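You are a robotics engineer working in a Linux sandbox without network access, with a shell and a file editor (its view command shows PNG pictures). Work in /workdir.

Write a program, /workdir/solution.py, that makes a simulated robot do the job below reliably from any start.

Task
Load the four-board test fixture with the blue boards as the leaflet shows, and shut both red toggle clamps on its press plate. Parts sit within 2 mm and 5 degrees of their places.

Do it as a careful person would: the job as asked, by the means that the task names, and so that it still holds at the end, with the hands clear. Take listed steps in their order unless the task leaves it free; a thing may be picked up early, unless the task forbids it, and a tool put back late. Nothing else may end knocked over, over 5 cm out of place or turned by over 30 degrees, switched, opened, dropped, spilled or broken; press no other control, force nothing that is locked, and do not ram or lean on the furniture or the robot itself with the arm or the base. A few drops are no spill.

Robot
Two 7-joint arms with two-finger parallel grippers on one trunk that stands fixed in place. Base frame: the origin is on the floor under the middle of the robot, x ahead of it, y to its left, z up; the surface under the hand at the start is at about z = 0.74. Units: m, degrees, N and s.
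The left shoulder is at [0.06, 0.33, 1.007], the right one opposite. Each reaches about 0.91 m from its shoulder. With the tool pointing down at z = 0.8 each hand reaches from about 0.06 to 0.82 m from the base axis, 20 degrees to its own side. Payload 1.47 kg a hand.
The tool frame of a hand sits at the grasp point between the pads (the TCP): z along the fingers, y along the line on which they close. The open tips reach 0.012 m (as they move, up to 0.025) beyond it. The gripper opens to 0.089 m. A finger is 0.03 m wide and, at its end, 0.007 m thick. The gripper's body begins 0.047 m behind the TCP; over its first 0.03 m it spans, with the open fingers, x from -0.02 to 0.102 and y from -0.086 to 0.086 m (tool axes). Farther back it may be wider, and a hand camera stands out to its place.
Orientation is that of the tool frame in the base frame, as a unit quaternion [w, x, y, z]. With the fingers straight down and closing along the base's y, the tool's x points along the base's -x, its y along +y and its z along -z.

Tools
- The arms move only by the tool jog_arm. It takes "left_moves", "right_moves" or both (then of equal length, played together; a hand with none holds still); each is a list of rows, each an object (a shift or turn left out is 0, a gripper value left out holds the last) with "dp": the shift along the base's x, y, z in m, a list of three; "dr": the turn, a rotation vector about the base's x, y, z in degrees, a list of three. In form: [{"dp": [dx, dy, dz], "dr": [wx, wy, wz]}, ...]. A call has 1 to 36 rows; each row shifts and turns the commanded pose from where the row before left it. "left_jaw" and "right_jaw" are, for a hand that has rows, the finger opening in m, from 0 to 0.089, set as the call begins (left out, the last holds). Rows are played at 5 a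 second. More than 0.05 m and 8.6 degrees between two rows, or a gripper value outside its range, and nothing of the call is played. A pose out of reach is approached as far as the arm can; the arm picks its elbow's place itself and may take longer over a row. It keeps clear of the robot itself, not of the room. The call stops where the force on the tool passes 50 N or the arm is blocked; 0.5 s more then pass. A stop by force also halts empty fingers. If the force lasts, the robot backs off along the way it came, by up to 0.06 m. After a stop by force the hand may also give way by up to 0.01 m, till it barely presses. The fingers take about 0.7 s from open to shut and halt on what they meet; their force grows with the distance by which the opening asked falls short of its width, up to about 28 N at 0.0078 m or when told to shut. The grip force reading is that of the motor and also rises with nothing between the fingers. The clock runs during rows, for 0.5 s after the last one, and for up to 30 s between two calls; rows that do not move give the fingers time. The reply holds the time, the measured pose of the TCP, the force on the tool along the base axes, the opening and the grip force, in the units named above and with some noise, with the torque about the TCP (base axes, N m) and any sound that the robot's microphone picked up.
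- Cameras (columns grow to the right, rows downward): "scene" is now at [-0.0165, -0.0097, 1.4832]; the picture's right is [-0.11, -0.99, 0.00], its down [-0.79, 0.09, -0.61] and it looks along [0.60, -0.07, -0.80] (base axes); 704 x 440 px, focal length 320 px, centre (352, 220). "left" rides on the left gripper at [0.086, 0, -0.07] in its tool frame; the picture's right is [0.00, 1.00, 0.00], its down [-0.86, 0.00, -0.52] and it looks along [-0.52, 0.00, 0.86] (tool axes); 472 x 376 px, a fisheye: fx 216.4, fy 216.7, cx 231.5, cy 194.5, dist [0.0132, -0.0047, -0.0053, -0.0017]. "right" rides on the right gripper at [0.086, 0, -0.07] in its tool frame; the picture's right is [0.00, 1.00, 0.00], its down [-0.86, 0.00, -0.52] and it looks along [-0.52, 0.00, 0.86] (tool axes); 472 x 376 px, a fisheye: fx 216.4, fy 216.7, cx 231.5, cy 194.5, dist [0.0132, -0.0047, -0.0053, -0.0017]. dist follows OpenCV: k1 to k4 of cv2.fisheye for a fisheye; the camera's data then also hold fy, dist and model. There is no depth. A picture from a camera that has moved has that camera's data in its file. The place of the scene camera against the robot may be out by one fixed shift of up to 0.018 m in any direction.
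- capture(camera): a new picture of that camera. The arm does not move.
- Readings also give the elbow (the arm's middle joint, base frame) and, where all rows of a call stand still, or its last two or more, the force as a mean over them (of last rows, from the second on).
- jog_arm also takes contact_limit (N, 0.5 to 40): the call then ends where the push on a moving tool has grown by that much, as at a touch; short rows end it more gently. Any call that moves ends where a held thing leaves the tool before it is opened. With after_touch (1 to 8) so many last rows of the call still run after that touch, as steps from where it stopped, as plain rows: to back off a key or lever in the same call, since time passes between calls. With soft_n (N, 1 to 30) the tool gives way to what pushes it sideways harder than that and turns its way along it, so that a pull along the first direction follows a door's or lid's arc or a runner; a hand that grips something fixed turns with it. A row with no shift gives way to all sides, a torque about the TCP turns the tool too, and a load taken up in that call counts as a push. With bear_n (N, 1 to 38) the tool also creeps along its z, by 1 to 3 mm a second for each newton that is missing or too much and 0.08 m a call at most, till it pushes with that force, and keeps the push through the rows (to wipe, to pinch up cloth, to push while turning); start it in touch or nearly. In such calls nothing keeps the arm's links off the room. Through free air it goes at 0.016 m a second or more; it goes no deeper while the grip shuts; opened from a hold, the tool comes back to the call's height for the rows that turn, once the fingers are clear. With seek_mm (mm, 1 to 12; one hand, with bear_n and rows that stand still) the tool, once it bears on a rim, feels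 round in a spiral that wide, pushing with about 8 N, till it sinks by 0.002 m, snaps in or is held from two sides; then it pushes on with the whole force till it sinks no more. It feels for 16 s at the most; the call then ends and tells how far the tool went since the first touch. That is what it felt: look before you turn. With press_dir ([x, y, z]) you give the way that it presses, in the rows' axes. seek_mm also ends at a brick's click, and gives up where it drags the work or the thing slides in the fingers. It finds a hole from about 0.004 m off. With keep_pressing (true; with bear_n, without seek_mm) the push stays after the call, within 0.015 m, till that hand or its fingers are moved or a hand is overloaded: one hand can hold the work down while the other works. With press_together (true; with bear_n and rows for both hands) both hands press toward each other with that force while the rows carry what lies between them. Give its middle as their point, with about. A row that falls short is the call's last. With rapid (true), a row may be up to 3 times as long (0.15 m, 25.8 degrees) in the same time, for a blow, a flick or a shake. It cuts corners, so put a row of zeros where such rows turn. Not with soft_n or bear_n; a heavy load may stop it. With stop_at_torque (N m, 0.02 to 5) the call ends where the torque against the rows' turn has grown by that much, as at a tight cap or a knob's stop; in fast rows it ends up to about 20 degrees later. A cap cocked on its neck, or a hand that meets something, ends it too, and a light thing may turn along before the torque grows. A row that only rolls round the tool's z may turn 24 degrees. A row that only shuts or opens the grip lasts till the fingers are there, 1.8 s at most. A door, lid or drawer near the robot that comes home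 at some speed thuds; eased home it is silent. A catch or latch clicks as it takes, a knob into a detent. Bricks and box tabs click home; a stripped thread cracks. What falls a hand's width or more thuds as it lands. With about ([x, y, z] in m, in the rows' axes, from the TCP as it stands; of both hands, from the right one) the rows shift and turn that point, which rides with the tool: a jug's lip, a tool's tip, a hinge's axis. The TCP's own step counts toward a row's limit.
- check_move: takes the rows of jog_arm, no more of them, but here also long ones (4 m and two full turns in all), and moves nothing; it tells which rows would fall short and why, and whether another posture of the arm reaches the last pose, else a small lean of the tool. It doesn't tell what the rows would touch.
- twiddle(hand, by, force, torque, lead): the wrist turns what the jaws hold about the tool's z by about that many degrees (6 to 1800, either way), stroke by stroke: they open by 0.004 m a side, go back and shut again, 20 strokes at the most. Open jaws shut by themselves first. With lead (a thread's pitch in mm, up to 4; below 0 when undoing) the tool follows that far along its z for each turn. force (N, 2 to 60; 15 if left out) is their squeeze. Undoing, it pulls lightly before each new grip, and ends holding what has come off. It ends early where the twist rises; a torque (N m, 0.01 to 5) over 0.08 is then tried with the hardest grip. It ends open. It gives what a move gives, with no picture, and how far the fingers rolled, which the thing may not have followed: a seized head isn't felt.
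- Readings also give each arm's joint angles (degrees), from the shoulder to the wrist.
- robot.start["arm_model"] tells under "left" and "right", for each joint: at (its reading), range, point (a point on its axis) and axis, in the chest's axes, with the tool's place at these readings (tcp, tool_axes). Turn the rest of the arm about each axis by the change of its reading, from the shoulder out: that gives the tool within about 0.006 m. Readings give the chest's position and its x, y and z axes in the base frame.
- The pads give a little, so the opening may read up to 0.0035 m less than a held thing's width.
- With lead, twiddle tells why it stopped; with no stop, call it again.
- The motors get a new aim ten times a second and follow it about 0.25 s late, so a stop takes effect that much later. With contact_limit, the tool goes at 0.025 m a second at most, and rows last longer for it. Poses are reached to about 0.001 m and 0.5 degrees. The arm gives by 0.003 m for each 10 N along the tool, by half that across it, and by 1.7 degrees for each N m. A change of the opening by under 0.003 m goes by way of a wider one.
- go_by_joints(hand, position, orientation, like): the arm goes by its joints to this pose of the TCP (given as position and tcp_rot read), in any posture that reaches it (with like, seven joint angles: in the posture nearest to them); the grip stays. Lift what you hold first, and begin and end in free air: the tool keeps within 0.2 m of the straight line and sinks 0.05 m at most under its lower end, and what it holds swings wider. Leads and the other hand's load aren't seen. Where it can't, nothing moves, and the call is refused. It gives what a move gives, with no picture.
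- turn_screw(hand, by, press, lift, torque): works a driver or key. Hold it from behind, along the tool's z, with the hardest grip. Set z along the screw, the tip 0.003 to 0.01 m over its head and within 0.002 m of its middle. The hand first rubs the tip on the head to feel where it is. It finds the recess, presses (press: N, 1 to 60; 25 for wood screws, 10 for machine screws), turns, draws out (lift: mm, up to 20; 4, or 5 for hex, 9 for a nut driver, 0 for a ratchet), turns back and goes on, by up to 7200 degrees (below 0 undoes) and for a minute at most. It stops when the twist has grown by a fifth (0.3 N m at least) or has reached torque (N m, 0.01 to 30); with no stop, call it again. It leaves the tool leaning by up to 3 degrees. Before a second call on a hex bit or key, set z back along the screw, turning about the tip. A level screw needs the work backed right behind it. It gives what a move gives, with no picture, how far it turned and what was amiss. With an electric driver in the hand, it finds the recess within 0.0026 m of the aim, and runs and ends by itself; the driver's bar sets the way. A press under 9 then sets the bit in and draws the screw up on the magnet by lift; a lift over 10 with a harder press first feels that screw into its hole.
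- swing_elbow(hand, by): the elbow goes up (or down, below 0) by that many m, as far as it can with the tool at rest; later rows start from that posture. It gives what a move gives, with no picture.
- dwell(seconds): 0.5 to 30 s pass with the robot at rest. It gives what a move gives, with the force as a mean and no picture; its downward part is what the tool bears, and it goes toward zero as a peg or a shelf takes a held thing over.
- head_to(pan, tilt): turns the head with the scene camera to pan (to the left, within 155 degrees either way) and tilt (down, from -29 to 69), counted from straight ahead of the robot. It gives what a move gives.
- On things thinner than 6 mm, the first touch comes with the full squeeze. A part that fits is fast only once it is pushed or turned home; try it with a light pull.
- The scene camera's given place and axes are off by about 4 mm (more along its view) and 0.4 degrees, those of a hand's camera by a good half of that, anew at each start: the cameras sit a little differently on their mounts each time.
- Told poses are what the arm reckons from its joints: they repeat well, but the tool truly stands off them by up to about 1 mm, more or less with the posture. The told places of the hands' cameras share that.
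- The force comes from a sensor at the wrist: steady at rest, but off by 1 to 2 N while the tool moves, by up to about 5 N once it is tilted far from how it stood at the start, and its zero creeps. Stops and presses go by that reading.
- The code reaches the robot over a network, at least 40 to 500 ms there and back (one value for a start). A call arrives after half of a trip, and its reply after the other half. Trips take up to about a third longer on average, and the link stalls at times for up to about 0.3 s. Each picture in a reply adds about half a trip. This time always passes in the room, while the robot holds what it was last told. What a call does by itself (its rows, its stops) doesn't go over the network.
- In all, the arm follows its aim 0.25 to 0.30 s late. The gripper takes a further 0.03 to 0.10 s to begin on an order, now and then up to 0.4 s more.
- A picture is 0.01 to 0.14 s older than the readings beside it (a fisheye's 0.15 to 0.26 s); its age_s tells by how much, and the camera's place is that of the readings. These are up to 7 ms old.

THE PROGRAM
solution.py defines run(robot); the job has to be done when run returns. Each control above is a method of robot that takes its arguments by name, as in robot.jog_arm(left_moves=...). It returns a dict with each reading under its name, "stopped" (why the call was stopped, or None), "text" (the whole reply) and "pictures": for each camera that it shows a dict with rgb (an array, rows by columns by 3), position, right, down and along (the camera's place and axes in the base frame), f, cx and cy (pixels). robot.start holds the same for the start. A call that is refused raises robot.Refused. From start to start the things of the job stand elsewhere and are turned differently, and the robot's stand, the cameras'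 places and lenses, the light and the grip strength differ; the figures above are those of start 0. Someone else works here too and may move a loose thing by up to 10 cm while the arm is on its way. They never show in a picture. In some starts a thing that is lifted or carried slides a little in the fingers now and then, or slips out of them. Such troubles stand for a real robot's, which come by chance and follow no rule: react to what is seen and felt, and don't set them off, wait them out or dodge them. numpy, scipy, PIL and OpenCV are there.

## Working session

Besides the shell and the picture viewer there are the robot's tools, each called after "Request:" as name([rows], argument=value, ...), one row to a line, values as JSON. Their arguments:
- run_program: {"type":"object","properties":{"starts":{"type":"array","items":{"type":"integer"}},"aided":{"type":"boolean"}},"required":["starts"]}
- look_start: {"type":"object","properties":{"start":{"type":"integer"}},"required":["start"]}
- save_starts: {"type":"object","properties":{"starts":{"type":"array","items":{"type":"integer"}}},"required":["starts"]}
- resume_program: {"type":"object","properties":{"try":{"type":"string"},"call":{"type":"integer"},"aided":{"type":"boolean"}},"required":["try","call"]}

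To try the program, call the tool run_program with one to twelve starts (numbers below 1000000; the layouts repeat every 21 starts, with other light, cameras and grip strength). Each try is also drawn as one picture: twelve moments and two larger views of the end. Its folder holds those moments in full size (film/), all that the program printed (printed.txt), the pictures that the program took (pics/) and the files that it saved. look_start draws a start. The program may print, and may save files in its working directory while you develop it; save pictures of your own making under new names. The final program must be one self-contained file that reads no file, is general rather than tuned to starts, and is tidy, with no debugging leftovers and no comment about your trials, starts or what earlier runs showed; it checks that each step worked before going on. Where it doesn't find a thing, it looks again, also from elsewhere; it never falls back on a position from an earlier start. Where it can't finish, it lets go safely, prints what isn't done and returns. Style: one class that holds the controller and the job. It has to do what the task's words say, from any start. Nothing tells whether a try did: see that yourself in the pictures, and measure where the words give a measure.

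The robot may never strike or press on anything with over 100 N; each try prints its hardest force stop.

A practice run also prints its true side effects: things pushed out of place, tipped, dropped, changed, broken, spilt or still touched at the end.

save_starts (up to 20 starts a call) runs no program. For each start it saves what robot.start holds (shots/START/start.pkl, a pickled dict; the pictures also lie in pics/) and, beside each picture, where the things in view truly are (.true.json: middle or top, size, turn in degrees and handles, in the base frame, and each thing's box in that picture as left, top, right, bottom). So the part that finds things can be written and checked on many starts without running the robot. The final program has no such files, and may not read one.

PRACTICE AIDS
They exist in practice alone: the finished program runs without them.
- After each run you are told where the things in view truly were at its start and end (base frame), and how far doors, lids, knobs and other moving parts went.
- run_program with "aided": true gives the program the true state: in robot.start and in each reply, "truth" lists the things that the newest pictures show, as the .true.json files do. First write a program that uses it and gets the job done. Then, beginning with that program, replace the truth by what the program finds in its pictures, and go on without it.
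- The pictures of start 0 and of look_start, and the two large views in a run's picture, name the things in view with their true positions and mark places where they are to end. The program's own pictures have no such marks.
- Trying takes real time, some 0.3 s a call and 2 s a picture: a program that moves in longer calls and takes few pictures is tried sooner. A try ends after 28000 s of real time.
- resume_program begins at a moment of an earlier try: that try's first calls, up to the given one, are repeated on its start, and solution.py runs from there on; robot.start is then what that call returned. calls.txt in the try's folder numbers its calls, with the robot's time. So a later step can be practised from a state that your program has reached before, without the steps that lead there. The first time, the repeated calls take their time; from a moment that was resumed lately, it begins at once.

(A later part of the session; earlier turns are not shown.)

```bash
cd /workdir; cat src/c_models.py src/d_arm.py
```

```text
# ------------------------------------------------------------------ the parts
# Each part has x along its length, y toward the back of the fixture and its origin in the middle of its underside;
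# the fixture's origin is in the middle of its top.

LIGHT, BLUE, BROWN, GOLD, CLEAR, GREY, RED, ANY = np.array(
    [(0.8, 0.8, 0.8), (-1.5, -1.5, 3), (3, -3, 0), (2, 2, -4), (0, -7, 7), (4, -3, 0), (3, -1.5, -1.5), (0, 0, 0)], float)
DARK = -LIGHT
SIDES = (-1, 1)
BENCH_HEIGHT, FIXTURE_HEIGHT = 0.74, 0.042
FIXTURE_TOP = BENCH_HEIGHT + FIXTURE_HEIGHT
BUSHES = [(side * 0.106, 0.052) for side in SIDES]
SLOTS = [(side * 0.052, row * 0.031) for row in (1, -1) for side in SIDES]
SLOT_HEIGHT = 0.011
POST_LENGTH, BUSH_DEPTH = 0.073, 0.0175
END_FOR_END = shift(z=POST_LENGTH) @ turn('x', 180)
SOCKETS = [shift(side * 0.025, 0, 0.004) for side in SIDES]
CLAMP_PIVOT, CLAMP_OPEN = (0.135, 0.045), 58.0


def grasps(roll, width, opening, low, high, tilts, cost=0.0):
    """Ways to pinch an upright body in a part's middle between two heights, as tool poses in the part's frame."""
    pad = np.array([(x, 0, finger_reach(width) - z) for x in np.linspace(-0.015, 0.015, 31)
                    for z in np.linspace(0, 0.04, 41)])
    result = []
    for side in (0, 180):
        for tilt in tilts:
            spin = turn('z', roll + side) @ turn('y', 180 + tilt)
            touch = apply(spin, pad)
            rise = low - touch[:, 2].min()
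            x, y, _ = touch[touch[:, 2] + rise < high].mean(0)
            result.append(SimpleNamespace(tool=shift(-x, -y, rise) @ spin, width=width, opening=opening, cost=cost))
    return result


def fixture_model():
    edges = [rectangle((x - 0.002, x + 0.002), (y - 0.002, y + 0.002), 0, GOLD, 0.01)[::2]
             for x in 0.008 * (np.arange(16) - 7.5) for y in (-0.008, 0, 0.008)]
    edges.append(rectangle(0.1588, 0.0838, 0, GREY, 0.008))
    solids = []
    for side, (x, y) in zip(SIDES, BUSHES):
        inner, outer, half, top = side * 0.1236, side * 0.162, 0.0197, 0.0375
        solids += [box((inner, outer), half, (0, top)), box((inner, side * 0.21), 0.012, (top, 0.11))]
        edges += [circle(x, y, 0, 0.009, GOLD, 16), circle(x, y, 0, 0.0048, DARK, 16),
                  line((inner, -half, 0), (inner, half, 0), (-side, 0, 0), -UP, DARK, True)]
        for end in SIDES:
            foot, face = (inner, end * half, 0), (0, end, 0)
            edges += [line(foot, (inner, end * half, top), (-side, 0, 0), face, DARK, True),
                      line(foot, (side * 0.155, end * half, 0), face, -UP, DARK, True)]
    return SimpleNamespace(name='fixture', edges=np.vstack(edges), solids=solids)


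def leaflet_model():
    slope = turn('x', -30)
    face, rise = -slope[:3, 1], slope[:3, 2]
    corners = [np.array([side * 0.21, 0, 0.005]) for side in SIDES]
    edges = [line(*corners, face, -rise, LIGHT, False, 0.01)]
    edges += [line(corner, corner + 0.17 * rise, face, (side, 0, 0), LIGHT, False, 0.005)
              for side, corner in zip(SIDES, corners)]
    return SimpleNamespace(name='leaflet', edges=np.vstack(edges), solids=[],
                           bulk=placed(shift(z=0.005) @ slope, [box(0.213, (-0.002, 0.1), (-0.006, 0.31))]))


def holder_model():
    body = box(0.045, 0.016, (0, 0.0192))
    posts = [box((side * 0.019, side * 0.031), 0.006, (0, 0.077)) for side in SIDES]
    return SimpleNamespace(name='post holder', edges=outline(body, DARK), solids=[body] + posts, count=1, mark=0.015,
                           bulk=[body, box(0.061, 0.009, (0, 0.006))], turns=range(0, 180, 6))


def post_along(middle, way):
    """The pose of a post with its middle here and its tip this way; its x points down as far as it can."""
    across = unit(np.cross(way, (1e-6, 0, -1)))
    return pose(middle - way * POST_LENGTH / 2, np.c_[np.cross(across, way), across, way])


def post_middle(frame):
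    return apply(frame, POST_LENGTH / 2 * UP)


def post_model():
    profile = [(0.005, 0.001), (0.005, 0.062), (0.0025, POST_LENGTH)]
    rims = np.vstack([circle(0, 0, 0, 0.005, ANY, 24, facing=-1), circle(0, 0, POST_LENGTH, 0.0025, ANY, 12)])
    rims[:, 15] = True

    def edges(eye):
        toward = unit(eye * (1, 1, 0))
        return np.vstack([rims] + [line(r1 * out + z1 * UP, r2 * out + z2 * UP, toward, out, ANY, False, 0.002)
                                   for out in np.outer(SIDES, np.cross(UP, toward))
                                   for (r1, z1), (r2, z2) in zip(profile, profile[1:])])

    lying = post_along(0.005 * UP, np.array([1.0, 0, 0]))
    sideways = {-0.03: [0], -0.015: (0, 15, 30), 0.0: (0, 15, 30), 0.021: (0, 15, 30, 38, 45), 0.03: [0]}
    flat = [(shift(x), grasp) for x, tilts in sideways.items()
            for grasp in grasps(0, 0.01, 0.028, 0.0013, 0.006, tilts, cost=1 + 20 * abs(x))]
    flat += [(shift(y=y), grasp) for y, tilts in ((-0.01, [0]), (0, range(-30, 31, 15)), (0.01, [0]))
             for grasp in grasps(90, POST_LENGTH, 0.087, 0.0013, 0.0075, tilts, cost=2.5)]
    for offset, grasp in flat:
        grasp.tool = inverse(lying) @ offset @ grasp.tool
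    return SimpleNamespace(
        name='guide post', edges=edges, solids=[], bulk=[box(0.005, 0.005, (0, POST_LENGTH))], count=2,
        grasps=grasps(0, 0.010, 0.026, 0.043, 0.068, range(-48, 49, 6))[:17] + [grasp for _, grasp in flat],
        spins=[turn('z', angle) for angle in range(0, 360, 15)], rests=[shift(), lying],
        seats=[shift(x, y, -BUSH_DEPTH) for x, y in BUSHES], entry=[(0, 0, BUSH_DEPTH + 0.03), (0, 0, BUSH_DEPTH + 0.016)])


def nest_model():
    grip = box(0.0055, 0.0253, (0.005, 0.025))
    edges = [rectangle(0.12, 0.07, 0.005, BROWN, 0.008), outline(grip, 0.5 * DARK - 0.7 * BROWN),
             rectangle(0.0202, (-0.067, -0.057), 0.005, LIGHT)]
    edges += [circle(x, y, 0.005, 0.0051, -BROWN, 16) for x, y in BUSHES]
    edges += [circle(x + i * 0.029, y + j * 0.016, SLOT_HEIGHT, 0.00415, LIGHT)
              for x, y in SLOTS for i in SIDES for j in SIDES]
    return SimpleNamespace(
        name='probe nest', edges=np.vstack(edges), solids=[grip], count=1, mark=0.018, turns=range(0, 360, 4),
        bulk=[box(0.12, 0.07, (0, 0.005)), box(0.085, 0.051, (0.005, SLOT_HEIGHT)), grip],
        grasps=grasps(90, 0.011, 0.022, 0.009, 0.025, range(-35, 36, 5)), spins=[shift()], rests=[shift()],
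        seats=[shift()], entry=[(0, -0.11, 0.068), (0, 0, 0.068)])


def board_model():
    card = box(0.035, 0.022, (0, 0.0016))
    relay, plug = box(0.0119, 0.008, (0.0016, 0.0173)), box(0.0201, (0.0136, 0.0206), (0.0016, 0.0075))
    edges = [rectangle(0.035, 0.022, 0.0016, BLUE, 0.003), outline(relay, 0.5 * DARK - 0.7 * BLUE, 0.003),
             rectangle(0.0201, (0.0136, 0.0206), 0.0075, LIGHT, 0.003)]
    for side in SIDES:
        edges += [circle(side * 0.029, -0.016, 0.0016, 0.0039, 0.6 * GOLD, 16),
                  circle(side * 0.029, -0.016, 0.0016, 0.0022, 1.5 * DARK, 10)]
    tilts = range(-42, 43, 7)
    return SimpleNamespace(
        name='board', edges=np.vstack(edges), solids=[relay, plug], count=4, mark=0.003, turns=range(0, 360, 10),
        bulk=[card, plug, relay], spins=[shift()], rests=[shift()],
        grasps=grasps(0, 0.016, 0.028, 0.0096, 0.0173, tilts) + grasps(90, 0.0238, 0.036, 0.0096, 0.0173, tilts),
        seats=[shift(x, y, SLOT_HEIGHT) for x, y in SLOTS], entry=[(0, 0, 0.02), (0, 0, 0.011)])


def plate_model():
    sheet, bar = box(0.1198, 0.0698, (0.027, 0.035)), box(0.0444, 0.0067, (0.0518, 0.0637))
    stems = [box((side * 0.0337, side * 0.0445), 0.0062, (0.035, 0.0518)) for side in SIDES]
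    screws = [(side * 0.108, y) for side in SIDES for y in (-0.0558, 0.028)]
    legs = [box((x - 0.004, x + 0.004), (y - 0.004, y + 0.004), (0, 0.027)) for x, y in screws]
    edges = [outline(sheet, CLEAR, 0.008), outline(bar, DARK)] + [outline(stem, DARK) for stem in stems]
    edges += [circle(x, y, 0.0358, 0.0036, ANY, 10) for x, y in screws]
    edges += [circle(x, y, 0.035, 0.00585, ANY, 12) for x, y in BUSHES]
    edges += [circle(x + side * 0.022, y - 0.003, 0.027, 0.0037, 1.5 * LIGHT, 10) for x, y in SLOTS for side in SIDES]
    return SimpleNamespace(
        name='press plate', edges=np.vstack(edges), solids=[bar] + stems, count=1, mark=0.055, turns=range(0, 360, 4),
        bulk=[sheet, box(0.078, 0.038, (0.0076, 0.027)), *legs, *stems, bar],
        grasps=grasps(0, 0.0134, 0.034, 0.041, 0.0637, range(-35, 36, 5)), spins=[shift()], rests=[shift()],
        seats=[shift(z=0.005)], entry=[(0, -0.11, 0.035), (0, 0, 0.035)])


def lever_model():
    """The red grip of a clamp, with z from its pivot to its end."""
    def edges(eye):
        toward = unit(eye * (1, 1, 0))
        sideways = np.cross(UP, toward)
        return np.vstack([line(0.0068 * side * sideways + 0.05 * UP, 0.0072 * side * sideways + 0.074 * UP, toward,
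                               side * sideways, RED, False, 0.002) for side in SIDES])

    return SimpleNamespace(name='clamp lever', edges=edges, solids=[], bulk=[box(0.007, 0.007, (0, 0.081))],
                           grasps=grasps(0, 0.013, 0.032, 0.056, 0.08, range(-50, 51, 10)))


FIXTURE, LEAFLET, HOLDER, LEVER = fixture_model(), leaflet_model(), holder_model(), lever_model()
PARTS = POST, NEST, BOARD, PLATE = post_model(), nest_model(), board_model(), plate_model()


def lever_frame(side, angle):
    """The pose of a clamp's lever in the fixture's frame, opened by this angle."""
    return turn('z', 90 - 90 * side) @ shift(CLAMP_PIVOT[0], 0, CLAMP_PIVOT[1]) @ turn('y', angle)


def clamp_boxes(side, shut):
    """The clamp without its lever."""
    base = [box((0.1236, 0.162), 0.0197, (0, 0.0375)), box((0.128, 0.158), 0.009, (0.0375, 0.064))]
    if shut:
        bar = [box((0.096, 0.15), 0.006, (0.052, 0.064)), box((0.1, 0.116), 0.008, (0.04, 0.078))]
    else:
        bar = [box((0.139, 0.151), 0.006, (0.05, 0.107)), box((0.122, 0.168), 0.008, (0.087, 0.103))]
    return placed(turn('z', 90 - 90 * side), base + bar)


BENCH = box(0.61, (-0.445, 0.35), (-0.2, -FIXTURE_HEIGHT))
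BODY = box(0.163, 0.088, (-FIXTURE_HEIGHT, 0))
RACK = box(0.2, (-0.157, -0.107), (-FIXTURE_HEIGHT, -0.033))
LOAD_SPACE = box(0.125, 0.078, (0, 0.1))
FENCE_DISTANCE = 0.61
FENCE, WALL = box((FENCE_DISTANCE, 0.7), 1, 1), box(1, (0.36, 0.5), 1)
STATION = [BENCH, BODY, RACK, FENCE, WALL, box(0.182, 0.012, (-FIXTURE_HEIGHT, -0.035))]


# ------------------------------------------------------------------ the arms

def make_arm(description, chest):
    axes = unit(np.array(description['axis'], float)) @ chest[:3, :3].T
    points = apply(chest, description['point'])
    return SimpleNamespace(
        at=np.radians(description['at']), limits=np.radians(description['range']), axes=axes, points=points,
        cross=np.cross(np.eye(3), axes[:, None]), shoulder=points[0],
        tool=chest @ pose(description['tcp'], np.array(description['tool_axes'], float).T))


def forward(arm, joints):
    """For rows of joint angles: the tool's poses, and the axes and points of the joints."""
    frames = np.tile(np.eye(4), (len(joints), 1, 1))
    axes, points = np.zeros((2, len(joints), 7, 3))
    for k in range(7):
        axes[:, k] = frames[:, :3, :3] @ arm.axes[k]
        points[:, k] = frames[:, :3, :3] @ arm.points[k] + frames[:, :3, 3]
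        angle, cross = (joints[:, k] - arm.at[k])[:, None, None], arm.cross[k]
        step = np.tile(np.eye(4), (len(joints), 1, 1))
        step[:, :3, :3] += np.sin(angle) * cross + (1 - np.cos(angle)) * (cross @ cross)
        step[:, :3, 3] = arm.points[k] - step[:, :3, :3] @ arm.points[k]
        frames = frames @ step
    return frames @ arm.tool, axes, points


def nudge(arm, joints, targets, free=np.ones(7)):
    """The least step of the free joints (radians) toward the poses, and how far off the tool was before it."""
    frames, axes, points = forward(arm, joints)
    spin = Rotation.from_matrix(targets[:, :3, :3] @ frames[:, :3, :3].transpose(0, 2, 1)).as_rotvec()
    miss = np.c_[targets[:, :3, 3] - frames[:, :3, 3], 0.3 * spin]
    slope = np.concatenate([np.cross(axes, frames[:, None, :3, 3] - points), 0.3 * axes], 2) * free[:, None]
    step = (slope @ np.linalg.solve(slope.transpose(0, 2, 1) @ slope + 1e-4 * np.eye(6), miss[..., None]))[..., 0]
    return step / np.maximum(1, np.abs(step).max(1, keepdims=True) / 0.4), np.linalg.norm(miss, axis=1)


def leeway(arm, joints):
    """How far the joints stay within their comfortable bounds (degrees), and the links off the room (mm)."""
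    elbow, _, wrist, flange = np.moveaxis(forward(arm, np.radians(joints))[2][:, 3:], 1, 0)
    links = np.stack([(elbow + 3 * wrist) / 4, wrist, (wrist + flange) / 2, flange], 1)
    peaks = np.linalg.norm(links[:, :, None] - arm.peaks, axis=-1).min((1, 2))
    room = np.c_[elbow[:, 1] - arm.fence - 0.135, wrist[:, 1] - arm.fence - 0.115, peaks - 0.092,
                 wrist[:, 2] - BENCH_HEIGHT - 0.11]
    return np.c_[joints[:, 3] - 35, 160 - joints[:, 3], 100 - np.abs(joints[:, 4]), joints[:, 5] - 5,
                 166 - np.abs(joints[:, 6]), 100 - np.abs(joints[:, 0]), 1000 * room]


def solve(arm, targets, slack=0):
    """Joint angles (degrees) that reach the poses with the elbow up, and their strain (inf: out of bounds)."""
    targets = np.asarray(targets)
    wrists = targets[:, :3, 3] - 0.25 * targets[:, :3, 2] - arm.shoulder
    joints = np.tile(np.radians([0.0, 20, 0, 95, 0, 65, 0]), (len(targets), 1))
    joints[:, 0] = np.arctan2(wrists[:, 1], wrists[:, 0]) * np.sign(arm.axes[0, 2])
    local = np.einsum('nji,nj->ni', forward(arm, joints)[0][:, :3, :3], targets[:, :3, 0])
    joints[:, 6] = np.arctan2(local[:, 1], local[:, 0]) * np.sign(arm.axes[6] @ arm.tool[:3, 2])
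    for _ in range(18):
        step, miss = nudge(arm, joints, targets, np.arange(7) != 2)
        joints += step
        joints[:, 3] = np.clip(joints[:, 3], np.radians(28), np.radians(175))
    joints = (np.degrees(joints) + 180) % 360 - 180
    spare = leeway(arm, joints)
    strain = (np.clip(1 - spare / 25, 0, None) ** 2).sum(1)
    return joints, np.where((miss < 5e-4) & (spare.min(1) > -slack), strain, np.inf)


def follow(arm, joints, tools):
    """The joint angles (degrees) through which the robot, moving them as little as it can, takes the tool."""
    joints, result = np.radians([joints]), []
    for tool in tools:
        for _ in range(3):
            joints = joints + nudge(arm, joints, tool[None])[0]
        result.append(np.degrees(joints[0]))
    return np.array(result)


def unfold(arm, tools, level):
    """Tool poses, turned by level, as rows of position, tilt (a rotation vector) and roll the way the wrist can go."""
    frames = np.array(tools) @ level
    axes = np.cross(-UP, frames[:, :3, 2])
    tilts = unit(axes) * np.arctan2(np.linalg.norm(axes, axis=1), -frames[:, 2, 2])[:, None]
    rest = DOWN[:3, :3] @ Rotation.from_rotvec(-tilts).as_matrix() @ frames[:, :3, :3]
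    rolls = np.arctan2(rest[:, 1, 0], rest[:, 0, 0])
    wrist = np.radians(solve(arm, tools)[0][:, 6]) * np.sign(arm.axes[6] @ arm.tool[:3, 2])
    rolls += 2 * np.pi * np.round((wrist - wrist[0] - rolls + rolls[0]) / (2 * np.pi))
    return np.c_[frames[:, :3, 3], tilts, rolls]


def stretch(first, last, level, step, degrees):
    """Evenly spaced tool poses from after the first unfolded pose to the last."""
    change = last - first
    angle = np.degrees(np.linalg.norm(change[3:6]) + abs(change[6]))
    count = int(np.ceil(max(np.linalg.norm(change[:3]) / step, angle / degrees, 1e-6)))
    states = first + np.outer(np.arange(1, count + 1) / count, change)
    frames = np.tile(np.eye(4), (count, 1, 1))
    frames[:, :3, 3] = states[:, :3]
    frames[:, :3, :3] = (Rotation.from_rotvec(states[:, 3:6]).as_matrix() @ DOWN[:3, :3]
                         @ Rotation.from_rotvec(states[:, 6:] * UP).as_matrix())
    return list(frames @ level.T)


# ------------------------------------------------------------------ keeping clear

CORNERS = np.array([(x, y, z) for x in SIDES for y in SIDES for z in SIDES], float)
EXITS = [UP] + [UP + slope * turn('z', a)[:3, 0] for slope in (0.35, 0.8) for a in range(0, 360, 45)]


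def solid(boxes, wire=False):
    """Boxes as arrays, with their corners or, for a wire frame, with points along their edges too."""
    points = [apply(middle, CORNERS * half) for middle, half in boxes]
    if wire:
        points += [apply(middle, outline(box(*half), ANY, 0.01)[:, :3]) for middle, half in boxes]
    points = np.vstack(points)
    return SimpleNamespace(into=np.array([inverse(middle)[:3] for middle, _ in boxes]).transpose(1, 0, 2),
                           halves=np.array([half for _, half in boxes], np.float32).T[..., None],
                           points=np.vstack([points.T, np.ones(len(points))]).astype(np.float32))


def distance(body, frame, other):
    """The least distance, along a box's axes, from the body's points at this pose to the other's boxes."""
    local = ((other.into.reshape(-1, 4) @ frame).astype(np.float32) @ body.points).reshape(3, -1, body.points.shape[1])
    local = np.abs(local, out=local)
    local -= other.halves
    return float(local.max(0).min())


def clearance(tool, body, room):
    return min(distance(body, tool, room), distance(room, inverse(tool), body))


def underside(frame, body):
    return (frame[2] @ body.points).min()


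def tightness(spare):
    return 2.5 * max(0, 1 - spare / 0.008) ** 2 if spare > 0.001 else np.inf


def under(point, boxes, margin):
    """Whether the point, seen from above, lies in one of the boxes."""
    return hidden(np.array([point - UP * 0.3]), point + UP * 0.1, placed(np.eye(4), boxes, margin))[0]


def gripper(width, load=()):
    return solid([*finger_boxes(width), *PALM, *WRIST, *load], wire=True)


def way_out(tool, body, room, rise, exits=EXITS):
    """The steepest way up from the pose that stays clear: its direction, and its least clearance."""
    best = UP, -np.inf
    for way in exits:
        spare = np.inf
        for height in np.arange(0.015, rise + 0.01, 0.015):
            spare = min(spare, clearance(shift(*way * height) @ tool, body, room))
            if spare < best[1]:
                break
        if spare > best[1] + 0.001:
            best = way, spare
        if spare > 0.008:
            break
    return best


def route(arm, start, goal, body, room, floor, in_hand=None, pace=0.035, detour=None):
    """The lowest clear way between two poses that stays above the floor, as rows of poses; None if there is none.

    A held thing that is level at both ends stays level. The detour is a shift to begin with, if that is possible.
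    """
    level = np.eye(4)
    if in_hand is not None and max(lean(start @ in_hand), lean(goal @ in_hand)) < 20:
        level = pose(rotation=in_hand[:3, :3]) @ DOWN
    ends = [(end[:3, 3], clearance(end, body, room) - 0.001) for end in (start, goal)]
    lowest = floor + max(end[2, 3] - underside(end, body) for end in (start, goal))
    first, last = unfold(arm, [start, goal], level)
    outs = [way_out(end, body, room, 0.12)[0] for end in (start, goal)]
    front = np.array([-0.12, 0, 0, 0, 0, 0, 0])
    excused = 0 if np.isfinite(solve(arm, [start], slack=4)[1][0]) else 6

    def clear(a, b, margin):
        return all(clearance(tool, body, room) > min(
            margin, *(spare + max(0, np.linalg.norm(tool[:2, 3] - at[:2]) - 0.03) / 10 for at, spare in ends))
            for tool in stretch(a, b, level, 0.012, 7))

    def ways():
        near = (np.abs(last - first) < (0.05, 0.05, 1, 0.5, 0.5, 1, 0.7)).all()
        if near or (detour is None and min(first[2], last[2]) > lowest):
            yield first, last
        for height in lowest + np.array([0, 0.015, 0.03, 0.05, 0.07, 0.1, 0.13, 0.17, 0.22]):
            a, b = (end + np.r_[out * max(height - end[2], 0), 0, 0, 0, 0] for end, out in zip((first, last), outs))
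            if detour is not None:
                yield first, a, a + np.r_[detour, 0, 0, 0, 0], b, last
                yield first, a, np.r_[a[:3] + detour, b[3:]], b, last
            for middle in ([], [np.r_[a[:3], b[3:]]], [b + front], [a + front], [a + front, b + front]):
                yield first, a, *middle, b, last

    for margin, way in ((margin, way) for margin in (0.012, 0.006, 0.003) for way in ways()):
        legs = [(a, b) for a, b in zip(way, way[1:]) if np.abs(b - a).max() > 1e-4]
        if all(clear(a, b, margin) for a, b in legs):
            rows = [tool for a, b in legs for tool in stretch(a, b, level, pace, 8) + stretch(b, b, level, 1, 1)] + [goal]
            joints, strain = solve(arm, rows[min(excused, len(rows) - 1):], slack=8)
            if np.isfinite(strain).all() and np.abs(np.diff(joints, axis=0)).max(initial=0) < 45:
                return rows
    return None


def viewpoint(point, away, spin):
    """The tool's pose with this orientation that shows the point in the free part of its camera's picture."""
    return shift(*point - apply(spin @ CAMERA, away * unit(np.array([0, -0.22, 1])))) @ spin
```

```bash
cd /workdir; cat src/e_find.py; sed -n 1,330p src/f_job.py
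```

```text
# ------------------------------------------------------------------ finding the parts

LYING = (0.01, 0.01, 0.002, 0.5, 0.5, 5)
LOOSE = (0.01, 0.01, 0.008, 10, 10, 5)
TUMBLED = (0.015, 0.015, 0.015, 12, 12, 8)
STANDING = (0.003, 0.003, 0.001, 0.2, 0.2, 2)
FIXED = (0.0015, 0.0015, 0.0007, 0.15, 0.15, 0.4)
IN_HAND = (0.003, 0.003, 0.003, 4, 4, 3)
UPRIGHT = (0.002, 0.002, 0.0003, 0.1, 0.1, 0.01)
FALLEN = (0.004, 0.004, 0.006, 4, 4, 0.01)
PINCHED = (0.0002, 0.001, 0.002, 2, 0.2, 0.01)
CELL = 0.003


def plan_view(view, height):
    """The picture as a map of the plane at this height: its points, and its colours against those of the mat."""
    points = np.stack(np.meshgrid(np.arange(0.1, 1.0, CELL), np.arange(-0.8, 0.8, CELL), [height]), -1)[:, :, 0]
    pixels = project(view, points)
    inside = in_picture(view, pixels)
    colours = sample(view.rgb, pixels)
    green = inside & (2 * colours[..., 1] - colours[..., 0] - colours[..., 2] > 0.12)
    mat = np.median(colours[green], 0) if green.any() else np.ones(3)
    return points, np.where(inside[..., None], colours / mat, 1.0)


def spread(mask, size):
    return cv2.GaussianBlur(mask.astype(np.float32), (0, 0), size / CELL)


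def colour_spots(model, view, height):
    """Places at this height where the colours suggest the part, the likeliest first."""
    points, colours = plan_view(view, height)
    red, green, blue = np.moveaxis(colours / (colours.mean(2, keepdims=True) + 0.1), 2, 0)
    light = colours.mean(2)
    if model is BOARD:
        mask = ndimage.binary_closing((blue - green > 0.2) & (blue - red > 0.1), np.ones((11, 11)))
        score = spread(mask, 0.016) - spread(mask, 0.05)
    elif model is NEST:
        brown = (red - green > 0.35) & (red - blue > 0.35)
        score = 3 * spread((light < 0.6) & (red - blue < 0.3), 0.012) * (spread(brown, 0.035) - 0.3)
    elif model is PLATE:
        pale = (blue - green > 0.04) & (blue - red > -0.04) & (blue - green < 0.3) & (light > 0.7)
        score = 4 * spread(light < 0.7, 0.018) * (spread(pale, 0.035) - 0.2)
    elif model is HOLDER:
        score = spread(light < 0.7, 0.016) - 1.5 * spread(light < 0.7, 0.05)
    else:
        redness = np.maximum(red - green - np.maximum(green - blue, 0), 0)
        score = spread(redness, 0.005) - spread(redness, 0.02)
    peaks = (score == ndimage.maximum_filter(score, 15)) & (score > 0.1)
    spots = points[peaks][np.argsort(-score[peaks])]
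    return spots[in_sight(view, spots)]


def settle(model, guesses, views, radius, freedom, blockers=(), tries=3, reaches=(3, 3, 2, 2, 1.5), besides=()):
    """The best fit near the guessed poses that is none of the poses besides."""
    def new(frame):
        return all(gap(frame, other)[0] > 0.008 for other in besides)

    starts = [frame for _, frame in sweep(model, guesses, views, radius, blockers) if new(frame)][:tries]
    fits = [fit(model, frame, views, freedom, reaches, blockers) for frame in starts]
    return max((found for found in fits if new(found.frame)), key=lambda found: found.quality,
               default=SimpleNamespace(frame=guesses[0], quality=0.0, count=0))


def settle_tumbled(model, spot, view, blockers, besides):
    """The best fit of a part that may lie tilted and on other things, on the line of sight to a spot on the bench."""
    def varied(frame, rises, tilts, turns):
        mark = apply(frame, model.mark * UP)
        sight = view.frame[:3, 3] - mark
        leans = [shift()] + [turn('z', a) @ turn('x', tilt) @ turn('z', -a)
                             for tilt, step in tilts for a in range(0, 360, step)]
        return [shift(*mark + sight * rise / sight[2]) @ tilted @ pose(rotation=frame[:3, :3]) @ turn('z', a)
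                @ shift(z=-model.mark) for rise in rises for tilted in leans for a in turns]

    guesses = varied(shift(*spot), (0.005, 0.03, 0.055), ((20, 60), (42, 30)), range(0, 360, 15))
    best = settle(model, guesses, [view], 0.026, TUMBLED, blockers, 12, (8, 6, 4, 3, 3, 2, 2, 1.5), besides)
    for _ in range(2):
        guesses = varied(best.frame, (-0.012, 0, 0.012), ((8, 60),), (-5, 0, 5))
        found = settle(model, guesses, [view], 0.01, TUMBLED, blockers, 5, (4, 3, 3, 2, 2, 1.5), besides)
        best = max(best, found, key=lambda result: result.quality)
    return best


def changed(before, after, points):
    """How surely the colour at these points differs between two pictures from one place, from 0 to 1."""
    old, new = (cv2.GaussianBlur(view.rgb, (0, 0), 1) for view in (before, after))
    slope = np.linalg.norm(np.gradient(old, axis=(0, 1)), axis=(0, 3))
    old, new = sample(np.dstack([old, slope]), project(before, points)), sample(new, project(after, points))
    return np.clip((np.linalg.norm(new - old[:, :3], axis=1) - 0.6 * old[:, 3] - 0.06) / 0.12, 0, 1)


def post_leads(pairs, near, ground, screens, explained, step=0.005):
    """Poses of a post near this place that fit what has changed within the pairs of views, the likeliest first."""
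    ticks = np.arange(-0.2, 0.2, step)
    grid = np.stack(np.meshgrid(near[0] + ticks, near[1] + ticks, BENCH_HEIGHT + np.arange(0, 0.125, step),
                                indexing='ij'), -1)
    points, ends = grid.reshape(-1, 3), ground(grid[:, :, 0].reshape(-1, 3)) + 0.005 * UP
    votes, seen, leads = 0, 1, []
    for before, after in pairs:
        eye = after.frame[:3, 3]
        shows = in_sight(after, points, screens) & ~hidden(2 * points - eye, eye, explained)
        votes, seen = votes + shows * changed(before, after, points), seen + shows
    volume = (votes / seen).reshape(grid.shape[:3])
    for way in [UP] + [(turn('z', a) @ turn('y', tilt))[:3, 2] for tilt in (90, 70, 50) for a in range(0, 360, 10)]:
        spots = ends[:, None] + np.outer(np.linspace(0.002, 0.066, 9), way)
        score = ndimage.map_coordinates(volume, (spots - points[0]).T / step, order=1).mean(0)
        score -= 0.05 * (0.1 < way[2] < 0.9)
        leads += [(score[k], post_along(ends[k] + way * (POST_LENGTH / 2 - 0.005 * way[2]), way))
                  for k in np.argsort(-score)[:3]]
    return [frame for _, frame in sorted(leads, key=lambda lead: -lead[0])]


# ------------------------------------------------------------------ the controller and the job

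HANDS = ('left', 'right')
WIDE = 0.089
HOVER = 0.045
CLOSE_UP = 0.14
MOST_TROUBLES = 16
TRIALS = [shift(0.0013 * x, 0.0013 * y) for x, y in ((0, 0), (0, 0), (1, 0), (-1, 0), (0, 1), (0, -1), (2, 0), (-2, 0))]
PARKING = {hand: shift(0.34, side * 0.35, 1.06) @ turn('x', 180) for hand, side in zip(HANDS, (1, -1))}
ROUND_THE_BENCH = [(0, -0.22), (-0.28, -0.25), (-0.42, -0.1), (-0.27, 0.03), (0, 0), (0.27, 0.05), (0.42, -0.1),
                   (0.28, -0.25)]


class FixtureLoader:
    """Loads the fixture with one hand at a time while the other is parked. A step that fails raises RuntimeError."""

    def __init__(self, robot):
        self.robot, self.readings = robot, robot.start
        chest = pose(robot.start['chest position'], np.array(robot.start['chest axes'], float).T)
        self.arms = {hand: make_arm(robot.start['arm_model'][hand], chest) for hand in HANDS}
        self.mounts = {camera: np.eye(4) for camera in (*HANDS, 'scene')}
        self.aims = {hand: self.tool(hand) for hand in HANDS}
        self.heard = ''
        self.hand = None
        self.held = None
        self.fixture = None
        self.fixture_by = {}
        self.levers = {side: CLAMP_OPEN for side in SIDES}
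        self.things = []
        self.lost = []
        self.overviews = {}
        self.references = []
        self.inspected = True

    # ---- readings and moves

    def call(self, control, **arguments):
        try:
            reply = getattr(self.robot, control)(**arguments)
        except self.robot.Refused as refusal:
            raise RuntimeError(f'{control} was refused: {refusal}') from refusal
        if 'left_position' in reply:
            self.readings = reply
        self.heard += str(reply.get('heard', ''))
        return reply

    def tool(self, hand=None):
        hand = hand or self.hand
        w, x, y, z = self.readings[f'{hand}_tcp_rot']
        return pose(self.readings[f'{hand}_position'], Rotation.from_quat((x, y, z, w)).as_matrix())

    def width(self, hand=None):
        return self.readings[f'{hand or self.hand}_grip_width']

    def joints(self):
        return np.array(self.readings[f'{self.hand}_joint angles'], float)

    def play(self, poses, jaw=None, **options):
        """Moves the working hand through the poses, one a row; tells why it stopped early, or None.

        Rows count from the commanded pose, which is tracked here: it is steadier than the measured one.
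        """
        hand = self.hand
        if jaw is not None:
            options[f'{hand}_jaw'] = jaw
        for first in range(0, len(poses), 36):
            part = poses[first:first + 36]
            options[f'{hand}_moves'] = [{'dp': (b[:3, 3] - a[:3, 3]).tolist(), 'dr': rotation_between(a, b).tolist()}
                                        for a, b in zip([self.aims[hand], *part], part)]
            stopped = self.call('jog_arm', **options)['stopped']
            astray = stopped or 'bear_n' in options or gap(part[-1], self.tool())[0] > 0.01
            self.aims[hand] = self.tool() if astray else part[-1]
            if self.held and self.width() < 0.5 * self.held.grasp.width:
                thing, self.held = self.held, None
                thing.frame = self.tool() @ thing.in_hand
                self.lose(thing)
                raise RuntimeError(f'the {thing.model.name} slipped out of the fingers')
            if astray:
                return stopped or 'it fell short'
        return None

    def move(self, *goals, step=0.02, **options):
        """Moves the working hand on straight lines through the goals, with a short rest at each."""
        poses = []
        for a, b in zip([self.aims[self.hand], *goals], goals):
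            count = int(np.ceil(max(gap(a, b)[0] / step, gap(a, b)[1] / 5, 1e-6)))
            poses += [blend(a, b, (k + 1) / count) for k in range(count)] + [b]
        return self.play(poses, **options)

    def set_jaw(self, opening):
        self.play([self.aims[self.hand]] * 2, opening)

    def raise_elbow(self):
        self.call('swing_elbow', hand=self.hand, by=0.15)
        self.aims[self.hand] = self.tool()

    def reset_posture(self, hand):
        x, y, z, w = Rotation.from_matrix(PARKING[hand][:3, :3]).as_quat()
        self.call('go_by_joints', hand=hand, position=PARKING[hand][:3, 3].tolist(), orientation=[w, x, y, z],
                  like=solve(self.arm(hand), [PARKING[hand]])[0][0].tolist())
        self.aims[hand] = self.tool(hand)

    def use(self, hand):
        """Makes this the working hand (or none), after parking the one that worked before."""
        if self.hand not in (hand, None):
            self.travel(PARKING[self.hand], WIDE)
            if np.abs(solve(self.arm(), [PARKING[self.hand]])[0][0] - self.joints()).max() > 20:
                self.reset_posture(self.hand)
        self.hand = hand
        if hand in self.fixture_by:
            self.adopt(self.fixture_by[hand])

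    def adopt(self, fixture):
        """Takes this as the fixture's pose and moves all that is known along: each arm reckons a little differently."""
        for thing in self.things:
            thing.frame = fixture @ inverse(self.fixture) @ thing.frame
        self.fixture = fixture

    # ---- what is in the way

    def known(self, model):
        return [thing for thing in self.things if thing.model is model]

    def on_fixture(self, thing):
        return clearance(thing.frame, solid(thing.model.bulk, wire=True), solid(placed(self.fixture, [LOAD_SPACE]))) < 0

    def clamps(self, without=None):
        boxes = []
        for side, angle in self.levers.items():
            boxes += clamp_boxes(side, angle < CLAMP_OPEN / 2)
            if side != without:
                boxes += placed(lever_frame(side, angle), LEVER.bulk)
        return placed(self.fixture, boxes)

    def bulks(self, without=None):
        return [body for thing in self.things if thing is not without for body in placed(thing.frame, thing.model.bulk)]

    def room(self, hand, without=None, lever=None):
        parked = placed(PARKING[HANDS[hand == 'left']], [box(0.13, 0.13, (-0.45, 0.04))])
        return solid(placed(self.fixture, STATION) + self.clamps(lever) + self.bulks(without or self.held) + parked)

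    def arm(self, hand=None):
        """The hand's arm, with the fence and the tops of the things that its links have to keep off."""
        fence, peaks = -1.0, np.zeros((1, 3))
        if self.fixture is not None:
            fence = apply(self.fixture, (FENCE_DISTANCE, 0, 0))[1]
            peaks = np.array([apply(middle, half * UP) for middle, half in self.clamps() + self.bulks(self.held)])
        return SimpleNamespace(**vars(self.arms[hand or self.hand]), fence=fence, peaks=peaks)

    def screens(self, thing=None):
        """The boxes that may hide this thing, or the fixture, from a camera."""
        return self.clamps() + placed(self.fixture, [box(0.158, 0.083, (-FIXTURE_HEIGHT, -0.002))]) + self.bulks(thing)

    def floor(self):
        """The height above which a hand travels; it is greater while a part may stand anywhere."""
        return self.fixture[2, 3] + (0.085 if self.lost else 0.033)

    def way(self, hand, start, goal, width, thing=None, in_hand=None):
        """Rows of poses for this hand with this load, or None. A post is not carried along the fixture's back edge."""
        arm, room = self.arm(hand), self.room(hand, thing)
        if thing is None:
            return route(arm, start, goal, gripper(width), room, self.floor())
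        behind = (inverse(self.fixture) @ start)[1, 3] - BUSHES[0][1]
        detour = -behind * self.fixture[:3, 1] if thing.model is POST and behind > 0.015 else None
        return route(arm, start, goal, gripper(width, placed(in_hand, thing.model.bulk)), room, self.floor(), in_hand,
                     0.01 if thing.model is POST else 0.02, detour)

    def travel(self, goal, jaw=None):
        """Takes the working hand round everything to the goal, raising its elbow where that would stray."""
        hand, arm = self.hand, self.arm()
        rows = self.way(hand, self.aims[hand], goal, max(self.width(), jaw or 0), self.held,
                        self.held and self.held.in_hand)
        if rows is None:
            raise RuntimeError(f'the {hand} hand has no clear way')

        def easy_rows():
            return np.r_[leeway(arm, follow(arm, self.joints(), rows)).min(1) < -10, True].argmax()

        while rows:
            if easy_rows() < min(len(rows), 3):
                self.raise_elbow()
            count = max(1, easy_rows())
            stopped = self.play(rows[:count], jaw)
            if stopped:
                raise RuntimeError(f'the {hand} hand did not get there: {stopped}')
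            rows = rows[count:]
        now, upright = leeway(arm, np.array([self.joints(), solve(arm, [goal])[0][0]])).min(1)
        if now < min(10, upright - 10):
            self.raise_elbow()
        if gap(self.tool(), goal)[0] > 0.006:
            raise RuntimeError(f'the {hand} hand did not get there')
        self.aims[hand] = blend(goal, self.tool(), 0.5)

    # ---- looking

    def view_of(self, camera, picture):
        blockers = []
        for hand in HANDS:
            own = finger_boxes(self.width(hand)) + PALM
            blockers += placed(self.tool(hand), own if hand == camera else own + WRIST, 0.0015)
        return make_view(picture, self.mounts[camera], blockers)

    def capture(self, camera=None):
        camera = camera or self.hand
        if self.held:
            self.held.frame = self.tool() @ self.held.in_hand
        return self.view_of(camera, self.call('capture', camera=camera)['pictures'][camera])

    def look_at(self, point, distance, hands=HANDS, unlike=(), slant=0):
        """A picture of the point from the easiest free place that differs from those of the given views."""
        options, body = [], gripper(WIDE)
        floor, screens = self.floor() if distance > CLOSE_UP else BENCH_HEIGHT, self.screens()
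        aways = [distance] if distance > CLOSE_UP else distance + 0.025 * np.arange(4)
        leans = [(0, tilt) for tilt in (-15, 0, 15, 30, 45)]
        leans += [(swing, tilt) for swing in (-70, -35, 35, 70) for tilt in (20, 40) if slant]
        for hand in hands:
            arm, room = self.arm(hand), self.room(hand)
            outward = heading(pose(rotation=np.outer(point - arm.shoulder, (1, 0, 0))))
            tools = [viewpoint(point, away, turn('z', outward + swing) @ turn('y', 180 - tilt) @ turn('z', roll))
                     for away in aways for swing, tilt in leans for roll in range(30, 331, 30)]
            for tool, strain in zip(tools, solve(arm, tools)[1]):
                if np.isfinite(strain) and clearance(tool, body, room) > 0.018 and underside(tool, body) > floor:
                    eye, (way, angle) = tool @ CAMERA, gap(self.tool(hand), tool)
                    steepness = np.degrees(np.arccos(unit(eye[:3, 3] - point)[2])) - slant
                    cost = strain + 2 * way + angle / 200 + (steepness / (25 if slant else 45)) ** 2
                    cost += 0.7 * (hand != self.hand) + 3 * hidden(point[None] + 0.02 * UP, eye[:3, 3], screens)[0]
                    cost += 30 * (np.linalg.norm(eye[:3, 3] - point) - distance)
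                    for apart, turned in (gap(eye, view.frame) for view in unlike):
                        cost += 6 * max(0, 1 - apart / distance) if slant else 3 * (turned < 75 and apart < 0.8 * distance)
                    options.append((cost, hand, tool))
        for _, hand, tool in sorted(options, key=lambda option: option[0])[:10]:
            if self.way(hand, self.tool(hand), tool, WIDE):
                self.use(hand)
                self.travel(tool, WIDE)
                return self.capture()
        return None

    def look_round(self, point, distance, slant, hands=HANDS):
        """Up to three pictures of the point, from different sides and at about this slant."""
        views = []
        for _ in range(3):
            views += filter(None, [self.look_at(point, distance, hands, views, slant)])
        return views

    def find_fixture(self):
        """Finds the fixture roughly by its two red levers."""
        for pan, tilt in ((0, 48), (-12, 40), (12, 40), (0, 58)):
            self.call('head_to', pan=pan, tilt=tilt)
            view = self.capture('scene')
            grip = apply(lever_frame(1, CLAMP_OPEN), 0.0625 * UP)
            spots = colour_spots(LEVER, view, FIXTURE_TOP + grip[2])[:14]
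            fits = []
            for left, right in ((a, b) for a in spots for b in spots if abs(a[1] - b[1] - 2 * grip[0]) < 0.04):
                angle = np.degrees(np.arctan2(*(right - left)[1::-1]))
                guesses = [shift(*(left + right)[:2] / 2, FIXTURE_TOP) @ turn('z', angle + a) for a in range(-4, 5, 2)]
                fits.append(settle(FIXTURE, guesses, [view], 0.02, LYING))
            best = max(fits, key=lambda found: found.quality, default=None)
            if best and best.quality > 0.3:
                self.adopt(best.frame)
                return view
        raise RuntimeError('the fixture was not found')

    def find_leaflet(self, views):
        """Finds the leaflet that stands behind the fixture, so as to keep clear of it."""
        self.things = [thing for thing in self.things if thing.model is not LEAFLET]
        guesses = [self.fixture @ shift(x, 0.125, -FIXTURE_HEIGHT) @ turn('z', angle)
                   for x in np.arange(-0.16, 0.17, 0.08) for angle in range(-10, 11, 2)]
        found = settle(LEAFLET, guesses, views, 0.042, LYING, self.screens())
        self.things.append(SimpleNamespace(model=LEAFLET, frame=found.frame, seat=None))

    def calibrate(self, hand):
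        """Measures the fixture from several sides, and with it the true place of the hand's camera on its mount."""
        views, places = [], []
        for away in (0.26, 0.2, 0.24, 0.28, 0.22, 0.25):
            view = self.look_at(self.fixture[:3, 3], away, [hand], views)
            if view is None:
                continue
            guesses = [self.fixture @ turn('z', angle) for angle in range(-3, 4)]
            found = settle(FIXTURE, guesses, [view], 0.016 if views else 0.03, (0.01, 0.01, 0.01, 0.5, 0.5, 3), tries=5)
            if found.quality < 0.75:
                continue
            if not views:
                self.adopt(shift(*found.frame[:2, 3], FIXTURE_TOP) @ turn('z', heading(found.frame)))
            views.append(view)
            places.append(found.frame[:3, 3] - self.fixture[:3, 3])
            if len(views) >= 3:
                slopes = np.vstack([np.c_[np.eye(3)[:, :2], -view.told[:3, :3]] for view in views])
                x, y, *mount = np.linalg.solve(slopes.T @ slopes + 0.03 * np.eye(5), slopes.T @ np.ravel(places))
                for view in views:
                    view.frame = view.told @ pose(mount)
                found = fit(FIXTURE, shift(x, y) @ self.fixture, views, (0.005, 0.005, 3e-5, 0.005, 0.005, 1),
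                            (3, 3, 2, 2, 1.5), mount_freedom=(0.004, 0.004, 0.004, 0.5, 0.5, 0.5))
                if found.quality > 0.85:
                    self.adopt(found.frame)
                    self.fixture_by[hand], self.mounts[hand] = found.frame, pose(mount) @ found.mount
                    for view in views:
                        view.frame = view.told @ self.mounts[hand]
                    return views
        raise RuntimeError(f'the {hand} camera does not show the fixture clearly')

    # ---- searching for parts

    def lose(self, thing):
        self.things = [other for other in self.things if other is not thing]
        self.lost.append(thing)

    def note(self, model, frame):
        """Adds a thing that was found; the posts come with their holder."""
        self.things.append(SimpleNamespace(model=model, frame=frame, seat=None))
        if len(self.known(model)) == model.count:
            self.lost = [thing for thing in self.lost if thing.model is not model]
        if model is HOLDER:
            for socket in SOCKETS:
                self.note(POST, frame @ socket)

    def leads(self, model, view, level):
        """Places this high above the bench where the view suggests a part of this kind; those not yet taken first."""
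        height = self.fixture[2, 3] - FIXTURE_HEIGHT + level
        spots = colour_spots(model, view, height + model.mark)
        spots = spots[~hidden(spots, view.frame[:3, 3], [*self.clamps(), *placed(self.known(LEAFLET)[0].frame, LEAFLET.bulk)])]
        spots = spots[(np.abs(apply(inverse(self.fixture @ BENCH[0]), spots)[:, :2]) < BENCH[1][:2]).all(1)]
        taken = [body for thing in self.known(model) for body in placed(thing.frame, model.bulk, 0.006)]
        order = np.argsort(hidden(spots - (view.frame[:3, 3] - spots) / 3, view.frame[:3, 3], taken), kind='stable')
        return spots[order] - model.mark * UP

    def accept(self, model, found):
        if found.quality > 0.55 and found.count > 40 and lean(found.frame) < 70:
            self.note(model, found.frame)
```

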